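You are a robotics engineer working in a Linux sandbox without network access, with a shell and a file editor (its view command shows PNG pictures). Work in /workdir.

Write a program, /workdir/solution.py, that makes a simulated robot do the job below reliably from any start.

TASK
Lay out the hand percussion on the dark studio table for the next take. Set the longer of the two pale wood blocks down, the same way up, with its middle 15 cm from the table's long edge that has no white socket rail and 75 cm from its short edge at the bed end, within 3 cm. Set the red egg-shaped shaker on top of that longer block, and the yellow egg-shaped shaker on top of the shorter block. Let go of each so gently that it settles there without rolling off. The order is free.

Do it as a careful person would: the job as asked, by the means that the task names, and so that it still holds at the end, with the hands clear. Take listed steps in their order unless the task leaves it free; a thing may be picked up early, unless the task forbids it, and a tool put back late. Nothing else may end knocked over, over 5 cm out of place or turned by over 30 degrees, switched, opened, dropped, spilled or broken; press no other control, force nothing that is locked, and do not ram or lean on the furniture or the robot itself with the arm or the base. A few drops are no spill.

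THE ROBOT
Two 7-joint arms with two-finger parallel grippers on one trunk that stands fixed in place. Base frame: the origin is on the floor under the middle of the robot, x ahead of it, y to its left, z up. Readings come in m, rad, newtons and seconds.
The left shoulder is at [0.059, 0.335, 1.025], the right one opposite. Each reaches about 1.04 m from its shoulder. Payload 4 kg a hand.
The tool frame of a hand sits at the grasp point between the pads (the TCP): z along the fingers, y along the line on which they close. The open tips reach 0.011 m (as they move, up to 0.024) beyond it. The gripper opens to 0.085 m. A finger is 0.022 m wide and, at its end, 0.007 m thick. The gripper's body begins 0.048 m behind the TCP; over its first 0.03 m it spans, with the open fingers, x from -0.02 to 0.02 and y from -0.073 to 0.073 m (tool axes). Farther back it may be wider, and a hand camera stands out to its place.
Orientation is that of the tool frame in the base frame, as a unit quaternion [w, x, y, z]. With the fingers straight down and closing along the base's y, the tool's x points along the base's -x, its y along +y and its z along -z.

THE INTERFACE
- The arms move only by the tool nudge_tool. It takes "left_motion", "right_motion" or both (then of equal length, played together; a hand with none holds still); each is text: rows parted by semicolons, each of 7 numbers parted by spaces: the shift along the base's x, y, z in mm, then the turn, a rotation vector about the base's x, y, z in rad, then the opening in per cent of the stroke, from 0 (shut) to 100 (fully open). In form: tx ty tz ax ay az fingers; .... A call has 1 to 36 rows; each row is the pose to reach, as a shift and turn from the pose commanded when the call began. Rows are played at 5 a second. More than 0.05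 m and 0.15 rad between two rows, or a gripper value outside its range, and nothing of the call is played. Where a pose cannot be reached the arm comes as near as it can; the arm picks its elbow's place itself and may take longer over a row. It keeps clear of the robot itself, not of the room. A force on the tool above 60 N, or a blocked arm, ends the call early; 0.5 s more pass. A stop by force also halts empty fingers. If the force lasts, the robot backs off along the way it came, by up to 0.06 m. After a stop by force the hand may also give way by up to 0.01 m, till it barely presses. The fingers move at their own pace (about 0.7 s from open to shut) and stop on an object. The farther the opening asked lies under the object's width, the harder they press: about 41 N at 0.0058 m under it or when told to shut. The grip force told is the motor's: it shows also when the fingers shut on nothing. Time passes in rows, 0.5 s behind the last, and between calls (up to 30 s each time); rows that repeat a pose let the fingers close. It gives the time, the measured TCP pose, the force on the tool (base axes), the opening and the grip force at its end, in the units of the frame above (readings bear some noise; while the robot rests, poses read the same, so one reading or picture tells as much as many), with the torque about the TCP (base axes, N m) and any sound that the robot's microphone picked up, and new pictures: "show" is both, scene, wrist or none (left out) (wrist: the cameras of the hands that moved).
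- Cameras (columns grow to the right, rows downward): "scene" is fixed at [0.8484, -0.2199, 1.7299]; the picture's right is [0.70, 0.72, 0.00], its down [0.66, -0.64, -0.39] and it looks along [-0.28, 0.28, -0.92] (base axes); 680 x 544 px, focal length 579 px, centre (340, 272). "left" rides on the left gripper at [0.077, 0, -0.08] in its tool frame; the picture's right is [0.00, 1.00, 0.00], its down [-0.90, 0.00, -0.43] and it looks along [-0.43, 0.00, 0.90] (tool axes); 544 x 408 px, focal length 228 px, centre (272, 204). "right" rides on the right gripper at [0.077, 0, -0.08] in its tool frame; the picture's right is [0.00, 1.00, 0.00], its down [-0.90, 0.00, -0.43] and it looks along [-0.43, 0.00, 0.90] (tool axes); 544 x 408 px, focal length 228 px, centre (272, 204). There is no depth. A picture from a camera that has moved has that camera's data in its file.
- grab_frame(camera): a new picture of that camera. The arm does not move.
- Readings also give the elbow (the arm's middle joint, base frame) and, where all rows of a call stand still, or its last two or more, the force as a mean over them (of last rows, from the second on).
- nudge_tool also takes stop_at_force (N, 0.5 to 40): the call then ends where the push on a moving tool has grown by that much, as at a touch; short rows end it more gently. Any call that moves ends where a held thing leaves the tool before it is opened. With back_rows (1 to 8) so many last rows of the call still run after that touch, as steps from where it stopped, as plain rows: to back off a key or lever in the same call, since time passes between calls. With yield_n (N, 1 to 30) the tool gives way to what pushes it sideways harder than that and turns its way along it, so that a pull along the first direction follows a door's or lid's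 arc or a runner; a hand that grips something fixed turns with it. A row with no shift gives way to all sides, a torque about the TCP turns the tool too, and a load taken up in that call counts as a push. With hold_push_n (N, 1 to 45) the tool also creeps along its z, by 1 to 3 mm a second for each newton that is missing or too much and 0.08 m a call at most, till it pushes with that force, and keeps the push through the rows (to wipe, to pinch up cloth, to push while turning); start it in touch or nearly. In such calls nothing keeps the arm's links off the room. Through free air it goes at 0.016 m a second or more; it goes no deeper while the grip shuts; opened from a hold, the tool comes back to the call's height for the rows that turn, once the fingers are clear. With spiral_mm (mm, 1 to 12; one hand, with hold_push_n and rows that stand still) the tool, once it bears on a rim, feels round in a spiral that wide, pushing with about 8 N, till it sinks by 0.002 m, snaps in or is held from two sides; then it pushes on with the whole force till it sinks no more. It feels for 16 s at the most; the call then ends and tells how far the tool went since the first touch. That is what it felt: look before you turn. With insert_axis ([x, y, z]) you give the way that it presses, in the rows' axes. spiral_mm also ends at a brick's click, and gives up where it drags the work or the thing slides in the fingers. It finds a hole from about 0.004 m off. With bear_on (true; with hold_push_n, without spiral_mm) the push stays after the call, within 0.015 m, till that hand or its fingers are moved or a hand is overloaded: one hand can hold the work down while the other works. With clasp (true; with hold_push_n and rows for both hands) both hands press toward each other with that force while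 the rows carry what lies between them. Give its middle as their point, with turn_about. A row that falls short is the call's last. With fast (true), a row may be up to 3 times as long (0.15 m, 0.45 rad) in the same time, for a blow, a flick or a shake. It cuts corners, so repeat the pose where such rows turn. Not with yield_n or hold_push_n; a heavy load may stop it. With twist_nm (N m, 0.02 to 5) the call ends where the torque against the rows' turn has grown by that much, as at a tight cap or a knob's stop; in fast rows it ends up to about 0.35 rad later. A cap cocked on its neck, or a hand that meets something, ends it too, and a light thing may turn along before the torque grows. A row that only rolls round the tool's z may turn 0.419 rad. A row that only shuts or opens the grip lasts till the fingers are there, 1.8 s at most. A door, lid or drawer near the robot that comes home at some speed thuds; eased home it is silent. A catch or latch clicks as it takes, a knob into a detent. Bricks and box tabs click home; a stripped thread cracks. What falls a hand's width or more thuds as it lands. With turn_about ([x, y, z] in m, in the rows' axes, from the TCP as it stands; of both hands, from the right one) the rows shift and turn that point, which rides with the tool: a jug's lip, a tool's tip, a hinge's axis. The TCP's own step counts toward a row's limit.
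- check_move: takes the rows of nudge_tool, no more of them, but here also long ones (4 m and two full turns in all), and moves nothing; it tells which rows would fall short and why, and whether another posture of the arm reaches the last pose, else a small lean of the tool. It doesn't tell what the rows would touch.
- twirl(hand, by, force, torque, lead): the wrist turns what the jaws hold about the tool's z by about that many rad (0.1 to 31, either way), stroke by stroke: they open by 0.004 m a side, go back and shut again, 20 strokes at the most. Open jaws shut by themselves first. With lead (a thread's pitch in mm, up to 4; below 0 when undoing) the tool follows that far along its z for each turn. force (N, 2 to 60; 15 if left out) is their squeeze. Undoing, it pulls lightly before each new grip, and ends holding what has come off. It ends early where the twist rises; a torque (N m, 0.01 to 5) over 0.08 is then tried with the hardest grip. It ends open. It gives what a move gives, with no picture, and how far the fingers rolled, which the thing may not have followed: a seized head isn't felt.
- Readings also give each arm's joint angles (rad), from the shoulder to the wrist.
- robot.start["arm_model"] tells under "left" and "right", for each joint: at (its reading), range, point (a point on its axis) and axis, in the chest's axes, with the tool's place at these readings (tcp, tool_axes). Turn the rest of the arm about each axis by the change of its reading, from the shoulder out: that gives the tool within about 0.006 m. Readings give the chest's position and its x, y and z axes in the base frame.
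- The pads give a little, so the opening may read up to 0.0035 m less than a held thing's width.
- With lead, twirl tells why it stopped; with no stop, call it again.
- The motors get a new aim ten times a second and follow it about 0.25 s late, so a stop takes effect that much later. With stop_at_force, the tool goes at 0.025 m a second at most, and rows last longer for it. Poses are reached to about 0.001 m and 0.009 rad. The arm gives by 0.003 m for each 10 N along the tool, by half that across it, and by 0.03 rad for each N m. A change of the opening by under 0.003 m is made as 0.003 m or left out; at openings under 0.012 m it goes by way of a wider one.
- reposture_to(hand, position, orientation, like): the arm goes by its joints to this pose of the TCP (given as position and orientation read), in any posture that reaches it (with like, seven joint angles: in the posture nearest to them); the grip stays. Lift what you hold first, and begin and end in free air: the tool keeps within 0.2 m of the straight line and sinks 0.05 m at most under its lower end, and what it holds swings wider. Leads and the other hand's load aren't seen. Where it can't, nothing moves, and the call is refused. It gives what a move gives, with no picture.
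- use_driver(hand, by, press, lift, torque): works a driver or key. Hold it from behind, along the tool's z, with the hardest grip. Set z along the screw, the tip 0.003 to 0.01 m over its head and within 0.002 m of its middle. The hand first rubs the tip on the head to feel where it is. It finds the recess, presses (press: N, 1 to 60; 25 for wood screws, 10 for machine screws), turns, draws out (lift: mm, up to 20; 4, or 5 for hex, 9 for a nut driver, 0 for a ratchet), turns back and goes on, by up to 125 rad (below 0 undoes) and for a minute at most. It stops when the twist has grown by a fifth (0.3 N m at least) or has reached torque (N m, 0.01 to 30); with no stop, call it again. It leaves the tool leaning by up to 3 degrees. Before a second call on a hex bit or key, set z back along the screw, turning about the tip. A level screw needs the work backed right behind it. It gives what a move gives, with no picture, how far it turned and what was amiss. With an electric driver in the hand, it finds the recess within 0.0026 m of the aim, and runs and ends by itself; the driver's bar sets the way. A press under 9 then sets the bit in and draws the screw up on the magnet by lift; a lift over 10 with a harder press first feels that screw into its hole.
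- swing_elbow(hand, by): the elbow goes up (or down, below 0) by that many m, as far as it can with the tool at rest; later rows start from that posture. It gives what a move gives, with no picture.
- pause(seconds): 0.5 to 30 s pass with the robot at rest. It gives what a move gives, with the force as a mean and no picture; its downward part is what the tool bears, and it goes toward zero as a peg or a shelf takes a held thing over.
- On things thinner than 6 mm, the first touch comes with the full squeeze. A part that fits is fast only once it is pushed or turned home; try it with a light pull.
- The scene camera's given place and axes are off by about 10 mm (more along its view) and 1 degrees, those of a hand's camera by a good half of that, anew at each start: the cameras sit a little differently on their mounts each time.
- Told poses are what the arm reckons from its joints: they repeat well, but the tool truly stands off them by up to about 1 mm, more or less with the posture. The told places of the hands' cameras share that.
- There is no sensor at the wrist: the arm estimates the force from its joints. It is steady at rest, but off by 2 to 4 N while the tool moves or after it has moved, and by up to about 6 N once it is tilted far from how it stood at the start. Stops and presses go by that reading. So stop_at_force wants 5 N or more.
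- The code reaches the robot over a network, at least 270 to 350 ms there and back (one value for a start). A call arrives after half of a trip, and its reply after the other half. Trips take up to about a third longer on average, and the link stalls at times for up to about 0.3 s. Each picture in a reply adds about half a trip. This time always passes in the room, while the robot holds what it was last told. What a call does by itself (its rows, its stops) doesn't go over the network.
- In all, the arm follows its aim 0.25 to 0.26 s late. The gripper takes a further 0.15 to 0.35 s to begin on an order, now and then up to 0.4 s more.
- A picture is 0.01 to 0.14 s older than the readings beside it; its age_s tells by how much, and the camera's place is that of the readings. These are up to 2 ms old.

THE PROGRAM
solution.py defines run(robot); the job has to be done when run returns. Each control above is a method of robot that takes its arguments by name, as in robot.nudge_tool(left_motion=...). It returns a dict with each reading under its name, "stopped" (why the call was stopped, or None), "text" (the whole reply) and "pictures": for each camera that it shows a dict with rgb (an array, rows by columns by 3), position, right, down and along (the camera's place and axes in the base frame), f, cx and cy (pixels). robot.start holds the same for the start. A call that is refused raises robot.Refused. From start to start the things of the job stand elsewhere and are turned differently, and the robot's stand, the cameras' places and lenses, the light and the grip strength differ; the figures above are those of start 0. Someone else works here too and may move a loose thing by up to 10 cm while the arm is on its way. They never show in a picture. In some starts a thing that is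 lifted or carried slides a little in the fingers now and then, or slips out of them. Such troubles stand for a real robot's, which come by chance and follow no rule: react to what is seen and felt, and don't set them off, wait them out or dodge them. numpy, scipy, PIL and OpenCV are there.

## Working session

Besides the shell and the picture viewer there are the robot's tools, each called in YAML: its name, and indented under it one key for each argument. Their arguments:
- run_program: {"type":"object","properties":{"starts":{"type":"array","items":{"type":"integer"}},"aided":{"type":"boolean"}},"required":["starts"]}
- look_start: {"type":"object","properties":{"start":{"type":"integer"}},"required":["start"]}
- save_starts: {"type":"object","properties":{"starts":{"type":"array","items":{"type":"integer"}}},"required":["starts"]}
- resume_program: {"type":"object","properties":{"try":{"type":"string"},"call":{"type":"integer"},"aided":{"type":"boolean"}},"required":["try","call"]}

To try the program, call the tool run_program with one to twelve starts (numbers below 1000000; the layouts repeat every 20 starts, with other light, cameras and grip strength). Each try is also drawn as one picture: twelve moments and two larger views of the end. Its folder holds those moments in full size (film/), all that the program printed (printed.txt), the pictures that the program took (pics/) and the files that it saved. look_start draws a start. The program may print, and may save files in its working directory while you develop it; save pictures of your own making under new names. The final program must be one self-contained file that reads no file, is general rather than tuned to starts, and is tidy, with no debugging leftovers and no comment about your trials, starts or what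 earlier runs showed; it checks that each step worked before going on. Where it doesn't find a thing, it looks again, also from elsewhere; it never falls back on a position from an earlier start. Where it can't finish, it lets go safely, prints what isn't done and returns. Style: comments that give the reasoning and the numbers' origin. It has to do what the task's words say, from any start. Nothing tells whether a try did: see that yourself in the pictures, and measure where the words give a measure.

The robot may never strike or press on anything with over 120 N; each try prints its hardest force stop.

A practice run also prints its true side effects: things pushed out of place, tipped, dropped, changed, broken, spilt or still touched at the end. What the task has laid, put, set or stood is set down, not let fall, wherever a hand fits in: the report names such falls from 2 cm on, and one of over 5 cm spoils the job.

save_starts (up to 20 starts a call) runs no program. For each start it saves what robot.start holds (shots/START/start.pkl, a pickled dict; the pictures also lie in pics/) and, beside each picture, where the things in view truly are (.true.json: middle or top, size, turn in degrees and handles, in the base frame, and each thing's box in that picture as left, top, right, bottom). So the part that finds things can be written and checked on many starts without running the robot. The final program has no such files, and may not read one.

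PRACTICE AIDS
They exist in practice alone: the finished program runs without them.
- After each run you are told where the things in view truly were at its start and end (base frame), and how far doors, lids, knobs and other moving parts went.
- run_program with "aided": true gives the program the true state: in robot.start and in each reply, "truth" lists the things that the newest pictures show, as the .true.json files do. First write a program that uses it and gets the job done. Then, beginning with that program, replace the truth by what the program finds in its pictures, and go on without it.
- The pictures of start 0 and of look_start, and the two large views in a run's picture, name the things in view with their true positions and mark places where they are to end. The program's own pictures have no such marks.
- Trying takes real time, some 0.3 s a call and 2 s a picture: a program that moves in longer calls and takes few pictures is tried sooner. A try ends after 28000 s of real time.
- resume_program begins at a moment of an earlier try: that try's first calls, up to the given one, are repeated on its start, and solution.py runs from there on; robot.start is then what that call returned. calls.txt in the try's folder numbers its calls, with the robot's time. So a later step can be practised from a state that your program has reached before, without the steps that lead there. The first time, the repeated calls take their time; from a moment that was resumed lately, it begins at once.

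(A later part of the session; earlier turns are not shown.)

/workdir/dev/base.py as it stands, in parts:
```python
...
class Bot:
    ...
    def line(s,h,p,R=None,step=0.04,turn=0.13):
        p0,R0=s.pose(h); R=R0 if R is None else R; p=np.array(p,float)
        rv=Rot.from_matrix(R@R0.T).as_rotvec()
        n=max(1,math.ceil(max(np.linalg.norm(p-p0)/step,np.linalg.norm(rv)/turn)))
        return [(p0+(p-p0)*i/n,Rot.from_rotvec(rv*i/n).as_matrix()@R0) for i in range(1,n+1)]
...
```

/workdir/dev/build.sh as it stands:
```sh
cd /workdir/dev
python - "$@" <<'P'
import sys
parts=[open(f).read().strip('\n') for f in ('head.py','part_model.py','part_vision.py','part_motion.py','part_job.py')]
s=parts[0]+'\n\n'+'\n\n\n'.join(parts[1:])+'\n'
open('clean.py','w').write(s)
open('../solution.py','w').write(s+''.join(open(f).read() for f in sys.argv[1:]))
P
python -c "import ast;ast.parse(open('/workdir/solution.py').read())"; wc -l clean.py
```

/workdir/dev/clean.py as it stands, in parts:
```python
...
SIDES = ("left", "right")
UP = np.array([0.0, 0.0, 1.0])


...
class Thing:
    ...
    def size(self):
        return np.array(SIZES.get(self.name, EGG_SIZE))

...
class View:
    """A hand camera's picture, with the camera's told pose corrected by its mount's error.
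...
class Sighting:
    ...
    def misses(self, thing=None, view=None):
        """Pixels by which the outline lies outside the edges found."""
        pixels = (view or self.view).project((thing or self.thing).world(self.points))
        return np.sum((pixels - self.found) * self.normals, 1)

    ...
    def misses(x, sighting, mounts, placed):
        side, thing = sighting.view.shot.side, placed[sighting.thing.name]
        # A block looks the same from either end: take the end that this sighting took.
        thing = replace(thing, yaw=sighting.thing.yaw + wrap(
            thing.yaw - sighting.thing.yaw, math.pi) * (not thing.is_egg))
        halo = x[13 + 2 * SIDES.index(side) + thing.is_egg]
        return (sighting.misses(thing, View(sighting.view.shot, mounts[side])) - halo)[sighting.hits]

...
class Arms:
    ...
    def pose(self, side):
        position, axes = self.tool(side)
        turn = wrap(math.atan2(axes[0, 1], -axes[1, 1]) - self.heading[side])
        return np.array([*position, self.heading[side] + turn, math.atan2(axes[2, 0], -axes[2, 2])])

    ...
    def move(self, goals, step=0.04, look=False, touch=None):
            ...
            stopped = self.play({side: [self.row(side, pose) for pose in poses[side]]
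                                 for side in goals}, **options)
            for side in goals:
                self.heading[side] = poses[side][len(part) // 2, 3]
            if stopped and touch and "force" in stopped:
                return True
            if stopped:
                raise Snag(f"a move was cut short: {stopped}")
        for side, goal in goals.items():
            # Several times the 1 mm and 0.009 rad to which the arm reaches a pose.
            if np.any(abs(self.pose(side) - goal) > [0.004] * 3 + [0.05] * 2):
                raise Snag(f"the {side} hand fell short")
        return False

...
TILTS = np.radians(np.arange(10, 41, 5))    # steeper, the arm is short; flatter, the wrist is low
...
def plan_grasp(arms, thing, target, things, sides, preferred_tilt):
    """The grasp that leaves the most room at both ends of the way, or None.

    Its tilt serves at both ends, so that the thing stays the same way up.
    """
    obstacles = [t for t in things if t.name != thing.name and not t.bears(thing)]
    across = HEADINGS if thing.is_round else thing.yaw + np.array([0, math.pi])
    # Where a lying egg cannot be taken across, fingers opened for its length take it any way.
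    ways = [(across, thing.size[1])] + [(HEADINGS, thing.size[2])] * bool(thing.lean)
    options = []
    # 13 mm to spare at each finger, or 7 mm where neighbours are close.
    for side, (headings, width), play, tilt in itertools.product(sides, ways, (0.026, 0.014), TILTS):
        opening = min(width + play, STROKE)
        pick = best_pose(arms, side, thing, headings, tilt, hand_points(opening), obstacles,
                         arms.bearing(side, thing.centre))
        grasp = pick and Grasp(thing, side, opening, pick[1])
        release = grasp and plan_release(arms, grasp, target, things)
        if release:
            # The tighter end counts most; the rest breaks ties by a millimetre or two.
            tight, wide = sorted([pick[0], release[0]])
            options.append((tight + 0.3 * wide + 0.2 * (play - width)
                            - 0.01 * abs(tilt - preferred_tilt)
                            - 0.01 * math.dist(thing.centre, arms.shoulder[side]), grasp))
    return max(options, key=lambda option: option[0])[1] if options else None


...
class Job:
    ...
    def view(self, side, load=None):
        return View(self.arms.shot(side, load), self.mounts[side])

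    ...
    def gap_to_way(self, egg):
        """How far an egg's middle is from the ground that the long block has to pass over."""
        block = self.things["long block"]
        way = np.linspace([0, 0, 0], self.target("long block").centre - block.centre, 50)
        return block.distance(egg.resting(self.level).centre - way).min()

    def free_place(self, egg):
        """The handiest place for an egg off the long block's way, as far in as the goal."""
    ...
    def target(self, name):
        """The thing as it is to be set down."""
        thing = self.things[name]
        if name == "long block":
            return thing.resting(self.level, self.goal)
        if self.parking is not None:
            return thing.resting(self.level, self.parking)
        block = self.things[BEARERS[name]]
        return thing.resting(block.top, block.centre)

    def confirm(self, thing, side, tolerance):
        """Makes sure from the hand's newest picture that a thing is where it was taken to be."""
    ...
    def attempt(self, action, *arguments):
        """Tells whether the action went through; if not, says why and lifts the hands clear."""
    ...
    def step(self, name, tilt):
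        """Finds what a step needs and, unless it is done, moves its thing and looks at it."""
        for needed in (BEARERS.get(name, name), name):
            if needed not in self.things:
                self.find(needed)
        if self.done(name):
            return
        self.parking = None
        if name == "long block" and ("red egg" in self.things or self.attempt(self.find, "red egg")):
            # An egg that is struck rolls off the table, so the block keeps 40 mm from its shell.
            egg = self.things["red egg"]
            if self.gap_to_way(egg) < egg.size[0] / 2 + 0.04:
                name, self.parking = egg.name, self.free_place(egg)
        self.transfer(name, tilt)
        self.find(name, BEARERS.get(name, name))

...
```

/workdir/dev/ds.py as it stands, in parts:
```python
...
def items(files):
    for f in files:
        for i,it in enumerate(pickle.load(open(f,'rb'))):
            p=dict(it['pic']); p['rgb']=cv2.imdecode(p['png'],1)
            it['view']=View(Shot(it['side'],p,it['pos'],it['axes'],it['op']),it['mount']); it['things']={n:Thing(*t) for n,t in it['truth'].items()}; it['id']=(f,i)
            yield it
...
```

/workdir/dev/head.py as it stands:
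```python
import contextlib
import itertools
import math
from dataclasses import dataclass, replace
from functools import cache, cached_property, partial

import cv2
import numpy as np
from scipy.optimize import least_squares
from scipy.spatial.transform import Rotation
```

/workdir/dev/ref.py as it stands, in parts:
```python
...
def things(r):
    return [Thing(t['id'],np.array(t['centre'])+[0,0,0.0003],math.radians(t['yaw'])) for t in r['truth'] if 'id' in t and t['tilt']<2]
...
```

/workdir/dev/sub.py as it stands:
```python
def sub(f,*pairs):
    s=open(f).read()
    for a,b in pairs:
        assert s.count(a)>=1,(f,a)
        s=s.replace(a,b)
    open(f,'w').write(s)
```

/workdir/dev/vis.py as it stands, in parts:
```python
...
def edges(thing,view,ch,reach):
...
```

```bash
cd /workdir/dev; cat part_vision.py; cat sub.py
```

```text
# ---------------------------------------------------------------- seeing

# A true match has a quality near 1. Three quarters of an egg's plain outline also fit a small
# box, so a find has to beat that. A block that is only followed up needs less, as one with a
# side missing comes to 0.4 at most.
SURE, LIKELY = 0.82, 0.65


class View:
    """A hand camera's picture, with the camera's told pose corrected by its mount's error.

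    The mount is a shift (m) and a rotation vector (rad) in the camera's own axes; None
    stands for a camera that has not been calibrated yet.
    """

    def __init__(self, shot, mount=None):
        self.shot = shot
        self.calibrated = mount is not None
        mount = mount if self.calibrated else np.zeros(6)
        picture = shot.picture
        told = np.column_stack([picture[k] for k in ("right", "down", "along")])
        self.origin = picture["position"] + told @ mount[:3]
        self.axes = told @ Rotation.from_rotvec(mount[3:]).as_matrix()
        self.f = picture["f"]
        self.middle = np.array([picture["cx"], picture["cy"]]) - 0.5    # counts pixel centres

    def project(self, points):
        v = (points - self.origin) @ self.axes
        return self.middle + self.f * v[..., :2] / np.maximum(v[..., 2:], 0.01)

    def scale(self, point):
        """Pixels to the metre at that point."""
        return self.f / max((point - self.origin) @ self.axes[:, 2], 0.05)

    @cached_property
    def clear(self):
        """1 where the picture shows the room, 0 on its rim and where the hand is in the way."""
        mask = np.zeros(self.shot.rgb.shape[:2], np.uint8)
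        mask[3:-3, 3:-3] = 1
        hand = np.zeros_like(mask)
        for part in self.shot.parts:
            pixels = self.project(self.shot.position + part @ self.shot.axes.T)
            cv2.fillConvexPoly(hand, cv2.convexHull(pixels.astype(np.int32)), 1)
        # An uncorrected mount, some 6 mm off, shifts fingers 0.08 m away by about 20 px.
        margin = 3 if self.calibrated else 20
        return mask * (1 - cv2.dilate(hand, np.ones((2 * margin + 1,) * 2, np.uint8)))

    def shows(self, pixels, name=None):
        """Whether these pixels are unhidden; a block may also lie behind an egg."""
        seen = sample(self.clear, pixels, cv2.INTER_NEAREST) > 0
        if name in BLOCKS:
            seen &= sample(self.shot.eggs, pixels, cv2.INTER_NEAREST) == 0
        return seen


class Shot:
    """A picture, the hand that took it, and the colour maps made from it."""

    def __init__(self, side, picture, position, axes, opening, load=None):
        self.side, self.picture, self.position, self.axes = side, picture, position, axes
        # What blocks the view, as points in the tool frame: fingers, palm and any load.
        self.parts = [(lo + hi) / 2 + BOX_MESH * (hi - lo) for lo, hi in hand_boxes(opening)[:5]]
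        self.parts += [] if load is None else [load]
        self.rgb = cv2.GaussianBlur(picture["rgb"].astype(np.float32), (0, 0), 0.7)

    @cached_property
    def contrast(self):
        """For each thing, a map on which it is brighter than the table and the floor.

        A block is both lighter and yellower than the table, whose glare is bluish.
        """
        r, g, b = cv2.split(self.rgb)
        return {"red egg": r - np.maximum(g, b), "yellow egg": np.minimum(r, g) - b,
                "blue egg": b - r, **dict.fromkeys(BLOCKS, 1.5 * g - b)}

    @cached_property
    def coloured(self):
        """For each thing, where the picture has its colour; hues in degrees.

        The bands leave room for a camera's colour cast. The eggs are far more saturated than
        wood, table or bed. A block is yellowish in shade, and in the light of no hue to speak of.
        """
        hue, sat, val = cv2.split(cv2.cvtColor(self.rgb / 255, cv2.COLOR_RGB2HSV))
        wood = (abs(hue - 55) < 35) & (sat < 0.7) & (val > 0.2) | (val > 0.55) & (sat < 0.25)
        maps = {"red egg": (abs(wrap(hue - 3, 360)) < 13) & (sat > 0.55),
                "yellow egg": (abs(hue - 54) < 17) & (sat > 0.42),
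                "blue egg": (abs(hue - 215) < 22) & (sat > 0.45),
                **dict.fromkeys(BLOCKS, wood)}
        return {name: m.astype(np.uint8) for name, m in maps.items()}

    @cached_property
    def eggs(self):
        """Where an egg may hide a block: strong egg colours, widened by the blur of a rim."""
        strong = self.rgb.min(2) < 0.3 * self.rgb.max(2)
        mask = np.max([self.coloured[name] for name in EGGS], 0) * strong
        mask = cv2.morphologyEx(mask, cv2.MORPH_OPEN, np.ones((7, 7), np.uint8))
        return cv2.dilate(mask, np.ones((7, 7), np.uint8))


def sample(image, pixels, how=cv2.INTER_LINEAR):
    """The image at these pixels, 0 outside it."""
    grid = np.clip(np.atleast_2d(pixels), -9, 9999).astype(np.float32)
    values = cv2.remap(image, grid.reshape(len(grid), -1, 2), None, how)
    return values.reshape(pixels.shape[:-1] + image.shape[2:])


def outline(thing, view):
    """The silhouette that the thing would show.

    Gives points in the thing's frame, their outward normals in the picture and, for a block,
    the side that each belongs to: 0 to 3 round the block, -1 on an upright edge.
    """
    mesh = thing.mesh
    pixels = view.project(thing.world(mesh))
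    hull = cv2.convexHull(pixels.astype(np.float32), returnPoints=False)[:, 0]
    inside = pixels[hull].mean(0)
    points, normals, labels = [], [], []
    for i, j in zip(hull, np.roll(hull, 1)):
        count = 2 if thing.is_egg else round(np.linalg.norm(mesh[j] - mesh[i]) / 0.005)
        normal = (pixels[j] - pixels[i])[::-1] * [1, -1]
        normal *= np.sign(normal @ (pixels[i] - inside)) / (np.linalg.norm(normal) + 1e-9)
        points += [mesh[i] + (mesh[j] - mesh[i]) * k / count for k in range(1, count)]
        normals += [normal] * (count - 1)
        labels += [{1: i % 4, 3: j % 4}.get((j - i) % 4, -1)] * (count - 1)
    return np.array(points), np.array(normals), np.array(labels)


@dataclass(eq=False)
class Sighting:
    """A thing's outline matched to the edges of one picture."""
    thing: Thing
    view: View
    points: np.ndarray      # the unhidden part of the outline, in the thing's frame
    normals: np.ndarray
    labels: np.ndarray
    found: np.ndarray       # pixel of the edge found for each point
    sharp: np.ndarray       # whether that is a real edge
    share: float            # how much of the outline is unhidden

    def misses(self, thing=None, view=None):
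        """Pixels by which the outline lies outside the edges found."""
        pixels = (view or self.view).project((thing or self.thing).world(self.points))
        return np.sum((pixels - self.found) * self.normals, 1)

    @cached_property
    def hits(self):
        """Outline points with an edge within the blur (px) and the model's error (m).

        A block's bevels blur its outline more than an egg's.
        """
        blur, error = (0.6, 0.0005) if self.thing.is_egg else (1.0, 0.0007)
        return self.sharp & (abs(self.misses()) < blur + error * self.view.scale(self.thing.centre))

    @cached_property
    def quality(self):
        """Share of the outline that is borne out, times the share of the face in its colour."""
        thing, view = self.thing, self.view
        if self.share < 0.4:
            return 0.0
        if thing.is_egg:
            face, edges = np.vstack([self.points * k for k in (0.4, 0.6, 0.8)]), self.hits.mean()
        else:
            face = box_points(*(thing.size * [(-0.45, -0.4, 0.5), (0.45, 0.4, 0.5)]))
            # Each side counts alike, so that a wrong length shows in its missing end.
            sides = [self.hits[self.labels == k].mean() for k in range(4) if self.shows_side(k)]
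            edges = (np.mean(sides) + min(sides)) / 2 if len(sides) >= 3 else 0.0
        pixels = view.project(thing.world(face))
        colour = sample(view.shot.coloured[thing.name], pixels, cv2.INTER_NEAREST)
        seen = view.shows(pixels, thing.name)
        # A highlight may bleach half of an egg's face.
        return edges * min(1.0, colour[seen].sum() / (seen.sum() + 1) * (1 + thing.is_egg))

    def on(self, level):
        """The thing slid along the line of sight till its foot is on that level.

        Blur and glare change a thing's apparent size, and so its range, but not its direction.
        """
        sight = self.thing.centre - self.view.origin
        return self.thing.resting(
            level, self.thing.centre + sight * (level - self.thing.foot) / sight[2])

    def shows_side(self, label):
        return np.sum(self.labels == label) >= 3

    @property
    def whole(self):
        """Whether enough of it shows to know it without having seen it before."""
        return self.share > 0.7 if self.thing.is_egg else all(map(self.shows_side, range(4)))


def match(thing, view, reach):
    """Looks across the outline, reach (m) to either side, for the steepest fall in contrast."""
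    points, normals, labels = outline(thing, view)
    pixels = view.project(thing.world(points))
    seen = view.shows(pixels, thing.name)
    reach = max(reach * view.scale(thing.centre), 2.0)
    steps = np.arange(-reach - 1, reach + 1.01, 0.25)
    lines = pixels[:, None] + steps[:, None] * normals[:, None]
    profile = sample(view.shot.contrast[thing.name], lines)
    fall = (profile[:, :-8] - profile[:, 8:]) * view.shows(lines[:, 4:-4], thing.name)
    best = np.argmax(fall * np.exp(-0.5 * (steps[4:-4] / reach) ** 2), 1)
    rows = np.arange(len(best))
    # 10 levels over 2 px is several times the grain; a fall at the line's end is no edge.
    sharp = (fall[rows, best] > 10) & (best > 0) & (best < fall.shape[1] - 1)
    found = lines[rows, best + 4]
    return Sighting(thing, view, points[seen], normals[seen], labels[seen], found[seen],
                    sharp[seen], seen.mean())


def fit(thing, view, reaches=(0.014, 0.007, 0.003, 0.002)):
    """Shifts and turns the thing onto the picture's edges, searching ever more narrowly."""
    free = np.array([True, True, True, not thing.is_round])
    units = np.array([0.001, 0.001, 0.001, 0.02])     # 0.02 rad moves an end by about 1 mm

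    def moved(x):
        step = np.zeros(4)
        step[free] = x * units[free]
        return replace(thing, centre=thing.centre + step[:3], yaw=thing.yaw + step[3])

    for reach in reaches:
        sighting = match(thing, view, reach)
        if sighting.sharp.sum() < 8:
            return sighting
        # The slight pull toward the start holds what a partly hidden outline leaves open.
        result = least_squares(
            lambda x: np.append(sighting.misses(moved(x))[sighting.sharp], 0.05 * x),
            np.zeros(free.sum()), loss="cauchy", f_scale=reach * view.scale(thing.centre) / 3,
            max_nfev=8)
        thing = moved(result.x)
    return match(thing, view, reaches[-1])


def candidates(name, view, level, allowed, count=4):
    """Likely poses of a thing on that level, from a top view of the picture's contrast map.

    The best are where the thing's footprint is bright against a 12 mm band around it.
    """
    cell, half = 0.004, 150     # 1.2 m across, about all that a hand camera sees of the table
    thing = Thing(name, np.zeros(3)).resting(level)
    axis = np.arange(-half, half + 1) * cell
    x, y = np.meshgrid(view.origin[0] + axis, view.origin[1] + axis)
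    height = thing.centre[2] if thing.is_egg else thing.top
    pixels = view.project(np.dstack([x, y, np.full_like(x, height)]))
    seen = view.shows(pixels, name).astype(np.float32)
    plan = sample(view.shot.contrast[name], pixels) * seen
    tint = sample(view.shot.coloured[name], pixels, cv2.INTER_NEAREST) * seen
    near = axis[abs(axis) <= thing.size[0] / 2 + 0.024]
    patch = np.dstack([*np.meshgrid(near, near), np.zeros((len(near),) * 2)])
    yaws = [0.0] if thing.is_egg else np.radians(np.arange(0, 180, 7.5))

    def mean_over(image, region):
        return cv2.filter2D(image, -1, (region / region.sum()).astype(np.float32))

    scores = []
    for yaw in yaws:
        gap = replace(thing, yaw=yaw).distance(patch)
        inside, band = gap < -0.002, (gap > 0.002) & (gap < 0.014)
        share = mean_over(seen, inside)
        step = (mean_over(plan, inside) / (share + 0.01)
                - mean_over(plan, band) / (mean_over(seen, band) + 0.01))
        scores.append(step * mean_over(tint, inside) * (share > 0.6))
    score, best_yaw = np.max(scores, 0) * allowed(np.dstack([x, y])), np.argmax(scores, 0)
    for _ in range(count):
        i = np.unravel_index(score.argmax(), score.shape)
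        if score[i] < 8:
            return
        yield replace(thing.resting(level, (x[i], y[i])), yaw=yaws[best_yaw[i]])
        score[np.hypot(x - x[i], y - y[i]) < 0.03] = 0


def search(name, view, level, slack, allowed):
    """The best whole sighting of a thing at an allowed place, or None.

    Its apparent size has to put its foot within slack of that level.
    """
    sightings = []
    for guess in candidates(name, view, level, allowed):
        poses = [fit(guess, view)]
        if guess.is_egg and view.calibrated and poses[0].quality < 0.9 < poses[0].share:
            # In full view, yet not quite the outline of a standing egg: it may have fallen over.
            poses += [fit(replace(poses[0].thing, lean=LYING, yaw=yaw), view)
                      for yaw in np.arange(6) * math.tau / 6]
        sightings += [s for s in poses
                      if s.quality > SURE and s.whole and abs(s.thing.foot - level) < slack]
    return max(sightings, key=lambda s: s.quality, default=None)


def adjust(sightings, things, level):
    """Both cameras' mount errors, the table's height and the things' places, fitted together.

    A mount error turns with the hand while the things stay put, so views with different
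    headings and tilts tell the two apart.
    """
    names = sorted({s.thing.name for s in sightings})

    def unpack(x):
        placed = {}
        for name, (dx, dy, turn) in zip(names, x[17:].reshape(-1, 3)):
            thing = things[name].resting(level + x[12], things[name].centre[:2] + [dx, dy])
            placed[name] = replace(thing, yaw=thing.yaw + turn)
        return dict(zip(SIDES, x[:12].reshape(2, 6))), level + x[12], placed

    def misses(x, sighting, mounts, placed):
        side, thing = sighting.view.shot.side, placed[sighting.thing.name]
        # A block looks the same from either end: take the end that this sighting took.
        thing = replace(thing, yaw=sighting.thing.yaw + wrap(
            thing.yaw - sighting.thing.yaw, math.pi) * (not thing.is_egg))
        halo = x[13 + 2 * SIDES.index(side) + thing.is_egg]
        return (sighting.misses(thing, View(sighting.view.shot, mounts[side])) - halo)[sighting.hits]

    # How far each unknown may be off: the mounts by the robot's description, the table's
    # height, each camera's blur round blocks and eggs (px), then each thing's place and yaw.
    spread = np.array(([0.005] * 3 + [0.01] * 3) * 2 + [0.04] + [0.5] * 4 + [0.1] * 3 * len(names))

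    def residuals(x):
        mounts, _, placed = unpack(x)
        # Neighbouring outline points share their errors, so the priors get twice their weight.
        return np.concatenate([misses(x, s, mounts, placed) for s in sightings] + [2 * x / spread])

    x = np.zeros(len(spread))
    for scale in (4.0, 1.0):    # px; the narrow second pass ignores a thing that was moved
        result = least_squares(residuals, x, loss="cauchy", f_scale=scale, x_scale=spread,
                               max_nfev=15)
        x = result.x
    return *unpack(x), float(np.median(abs(result.fun)))


@dataclass(frozen=True, eq=False)
class Edge:
    """A straight edge of the table: a point on it and its outward normal, seen from above."""
    point: np.ndarray
    normal: np.ndarray

    @property
    def along(self):
        return np.array([-self.normal[1], self.normal[0]])

    def inside(self, places):
        """How far these places lie in from the edge."""
        return (self.point - places[..., :2]) @ self.normal


def find_edge(views, level, start, bearing, turns, span, need):
    """The first long straight change of colour met on going out from a place on the table.

    Lines are tried at these turns from the bearing, over a span to either side of the way
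    out. The share `need` of a line's unhidden part has to show the change.
    """
    out, across = np.arange(0, 0.6, 0.002), np.arange(*span, 0.005)
    lines = []
    for angle in bearing + np.asarray(turns):
        way = Edge(start, np.array([math.cos(angle), math.sin(angle)]))
        places = start + out[:, None, None] * way.normal + across[:, None] * way.along
        points = np.dstack([places, np.full(places.shape[:2], level)])
        change, count = np.zeros((2, len(out) - 4, len(across)))
        for view in views:
            pixels = view.project(points)
            # Root of the brightness: a step in the shade then counts like one in the light.
            colour, seen = np.sqrt(sample(view.shot.rgb, pixels)), view.shows(pixels)
            seen = seen[4:] & seen[:-4]
            change += np.linalg.norm(colour[4:] - colour[:-4], axis=2) * seen
            count += seen
        change /= np.maximum(count, 1)
        length = (count > 0).sum(1)
        # A step of 1 is 20 grey levels on the table: more than its grain and mottling show.
        share = (change > 1).sum(1) / np.maximum(length, 0.8 * min(len(across), 100))
        for i in np.flatnonzero(share > need):
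            lines.append((out[i + 2], np.sqrt(change[i]).sum() / length[i], way.normal))
    if not lines:
        return None
    first = min(line[0] for line in lines)
    distance, _, normal = max((l for l in lines if l[0] < first + 0.016), key=lambda l: l[1])
    return Edge(start + distance * normal, normal)


def colours_beside(edge, views, level, offsets, span):
    """Hue, saturation and value seen on a strip at these offsets outward of an edge."""
    out, across = np.meshgrid(np.arange(*offsets, 0.01), np.arange(*span, 0.01))
    places = edge.point + out[..., None] * edge.normal + across[..., None] * edge.along
    points = np.dstack([places, np.full_like(out, level)])
    colours = [sample(cv2.cvtColor(view.shot.rgb / 255, cv2.COLOR_RGB2HSV), view.project(points),
                      cv2.INTER_NEAREST)[view.shows(view.project(points))] for view in views]
    return np.vstack(colours).T


def sub(f,*pairs):
    s=open(f).read()
    for a,b in pairs:
        assert s.count(a)>=1,(f,a)
        s=s.replace(a,b)
    open(f,'w').write(s)
```

```bash
cd /workdir/dev; python - <<'P'
from sub import sub
sub('part_motion.py',
("""        for side, goal in goals.items():
            # Several times the 1 mm and 0.009 rad to which the arm reaches a pose.
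            if np.any(abs(self.pose(side) - goal) > [0.004] * 3 + [0.05] * 2):
""","""        # Several times the 1 mm and 0.009 rad to which the arm reaches a pose. A push that
        # stays just under `touch` holds it back by up to 4 mm more.
        tolerance = [0.008 if touch else 0.004] * 3 + [0.05] * 2
        for side, goal in goals.items():
            if np.any(abs(self.pose(side) - goal) > tolerance):
"""),
("""    options = []
    # 13 mm to spare at each finger, or 7 mm where neighbours are close.
    for side, (headings, width), play, tilt in itertools.product(sides, ways, (0.026, 0.014), TILTS):
""","""    plays = 0.026, 0.014    # 13 mm to spare at each finger, or 7 mm where neighbours are close
    options = []
    for side, (headings, width), play, tilt in itertools.product(sides, ways, plays, TILTS):
"""))
sub('part_vision.py',
("""        return (sighting.misses(thing, View(sighting.view.shot, mounts[side])) - halo)[sighting.hits]
""","""        return sighting.misses(thing, View(sighting.view.shot, mounts[side]))[sighting.hits] - halo
"""),
("""    distance, _, normal = max((l for l in lines if l[0] < first + 0.016), key=lambda l: l[1])
""","""    # Of the lines that cross that first change, the strongest runs right along it.
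    distance, _, normal = max((line for line in lines if line[0] < first + 0.016),
                              key=lambda line: line[1])
"""))
sub('part_job.py',
("""        if name == "long block" and ("red egg" in self.things or self.attempt(self.find, "red egg")):
            # An egg that is struck rolls off the table, so the block keeps 40 mm from its shell.
            egg = self.things["red egg"]
            if self.gap_to_way(egg) < egg.size[0] / 2 + 0.04:
                name, self.parking = egg.name, self.free_place(egg)
""","""        if name == "long block":
            if "red egg" not in self.things:
                self.attempt(self.find, "red egg")
            egg = self.things.get("red egg")
            # An egg that is struck rolls off the table, so the block keeps 40 mm from its shell.
            if egg and self.gap_to_way(egg) < egg.size[0] / 2 + 0.04:
                name, self.parking = egg.name, self.free_place(egg)
"""))
s=open('head.py').read()
open('head.py','w').write('''"""Lays out two wood blocks and two egg shakers on the studio table.

The hand cameras are calibrated on the things themselves, whose outlines are fitted to the
pictures, and the long block's place is measured from the table's edges. Each thing is then
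checked on the way down to it, carried low, set down by touch and looked at again. What has
been moved or has slipped is looked for and taken anew.
"""
'''+s)
P
bash build.sh; awk 'length>100' clean.py; diff clean.py ../solution.py && echo same; grep -n -i -E "start [0-9]|trial|debug|pickle|open\(|truth" ../solution.py; python - <<'P'
import ast,sys
src=open('/workdir/solution.py').read()
t=ast.parse(src)
defs=set()
for n in ast.walk(t):
    if isinstance(n,(ast.FunctionDef,ast.ClassDef)): defs.add(n.name)
    if isinstance(n,(ast.Import,ast.ImportFrom)):
        for a in n.names: defs.add((a.asname or a.name).split('.')[0])
for n in t.body:
    if isinstance(n,ast.Assign):
        for m in ast.walk(n.targets[0]):
            if isinstance(m,ast.Name): defs.add(m.id)
used={n.id for n in ast.walk(t) if isinstance(n,ast.Name) and isinstance(n.ctx,ast.Load)}|{n.attr for n in ast.walk(t) if isinstance(n,ast.Attribute)}
print('unused',defs-used)
P
```

```text
1303 clean.py
same
unused {'UP', 'run', '__init__'}
```

```bash
cd /workdir/dev; python - <<'P'
from sub import sub
sub('part_model.py',("UP = np.array([0.0, 0.0, 1.0])\n",""))
P
grep -n "\bUP\b" *.py | head; bash build.sh; diff clean.py ../solution.py && echo same; python -c "import sys; sys.path.insert(0,'/workdir'); import solution; print('ok')"; sed -n 1,35p ../solution.py; md5sum ../solution.py
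```

```text
clean.py:29:UP = np.array([0.0, 0.0, 1.0])
1302 clean.py
same
ok
"""Lays out two wood blocks and two egg shakers on the studio table.

The hand cameras are calibrated on the things themselves, whose outlines are fitted to the
pictures, and the long block's place is measured from the table's edges. Each thing is then
checked on the way down to it, carried low, set down by touch and looked at again. What has
been moved or has slipped is looked for and taken anew.
"""
import contextlib
import itertools
import math
from dataclasses import dataclass, replace
from functools import cache, cached_property, partial

import cv2
import numpy as np
from scipy.optimize import least_squares
from scipy.spatial.transform import Rotation

# ---------------------------------------------------------------- the things and the hand

# Outer sizes in m: length, width, height.
SIZES = {"long block": (0.160, 0.060, 0.043), "short block": (0.125, 0.060, 0.043)}
EGG_SIZE = (0.042, 0.042, 0.055)
EGG_WAIST = 0.0255          # height of an egg's widest ring over its small flat foot
LYING = math.radians(96)    # lean of an egg that rests on its side, tip a little down
BLOCKS = tuple(SIZES)
EGGS = ("red egg", "yellow egg", "blue egg")
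SIDES = ("left", "right")


def wrap(angle, period=2 * math.pi):
    return (angle + period / 2) % period - period / 2


def egg_mesh():
8fb5ca882027b64dfec2e82c07784f18  ../solution.py
```

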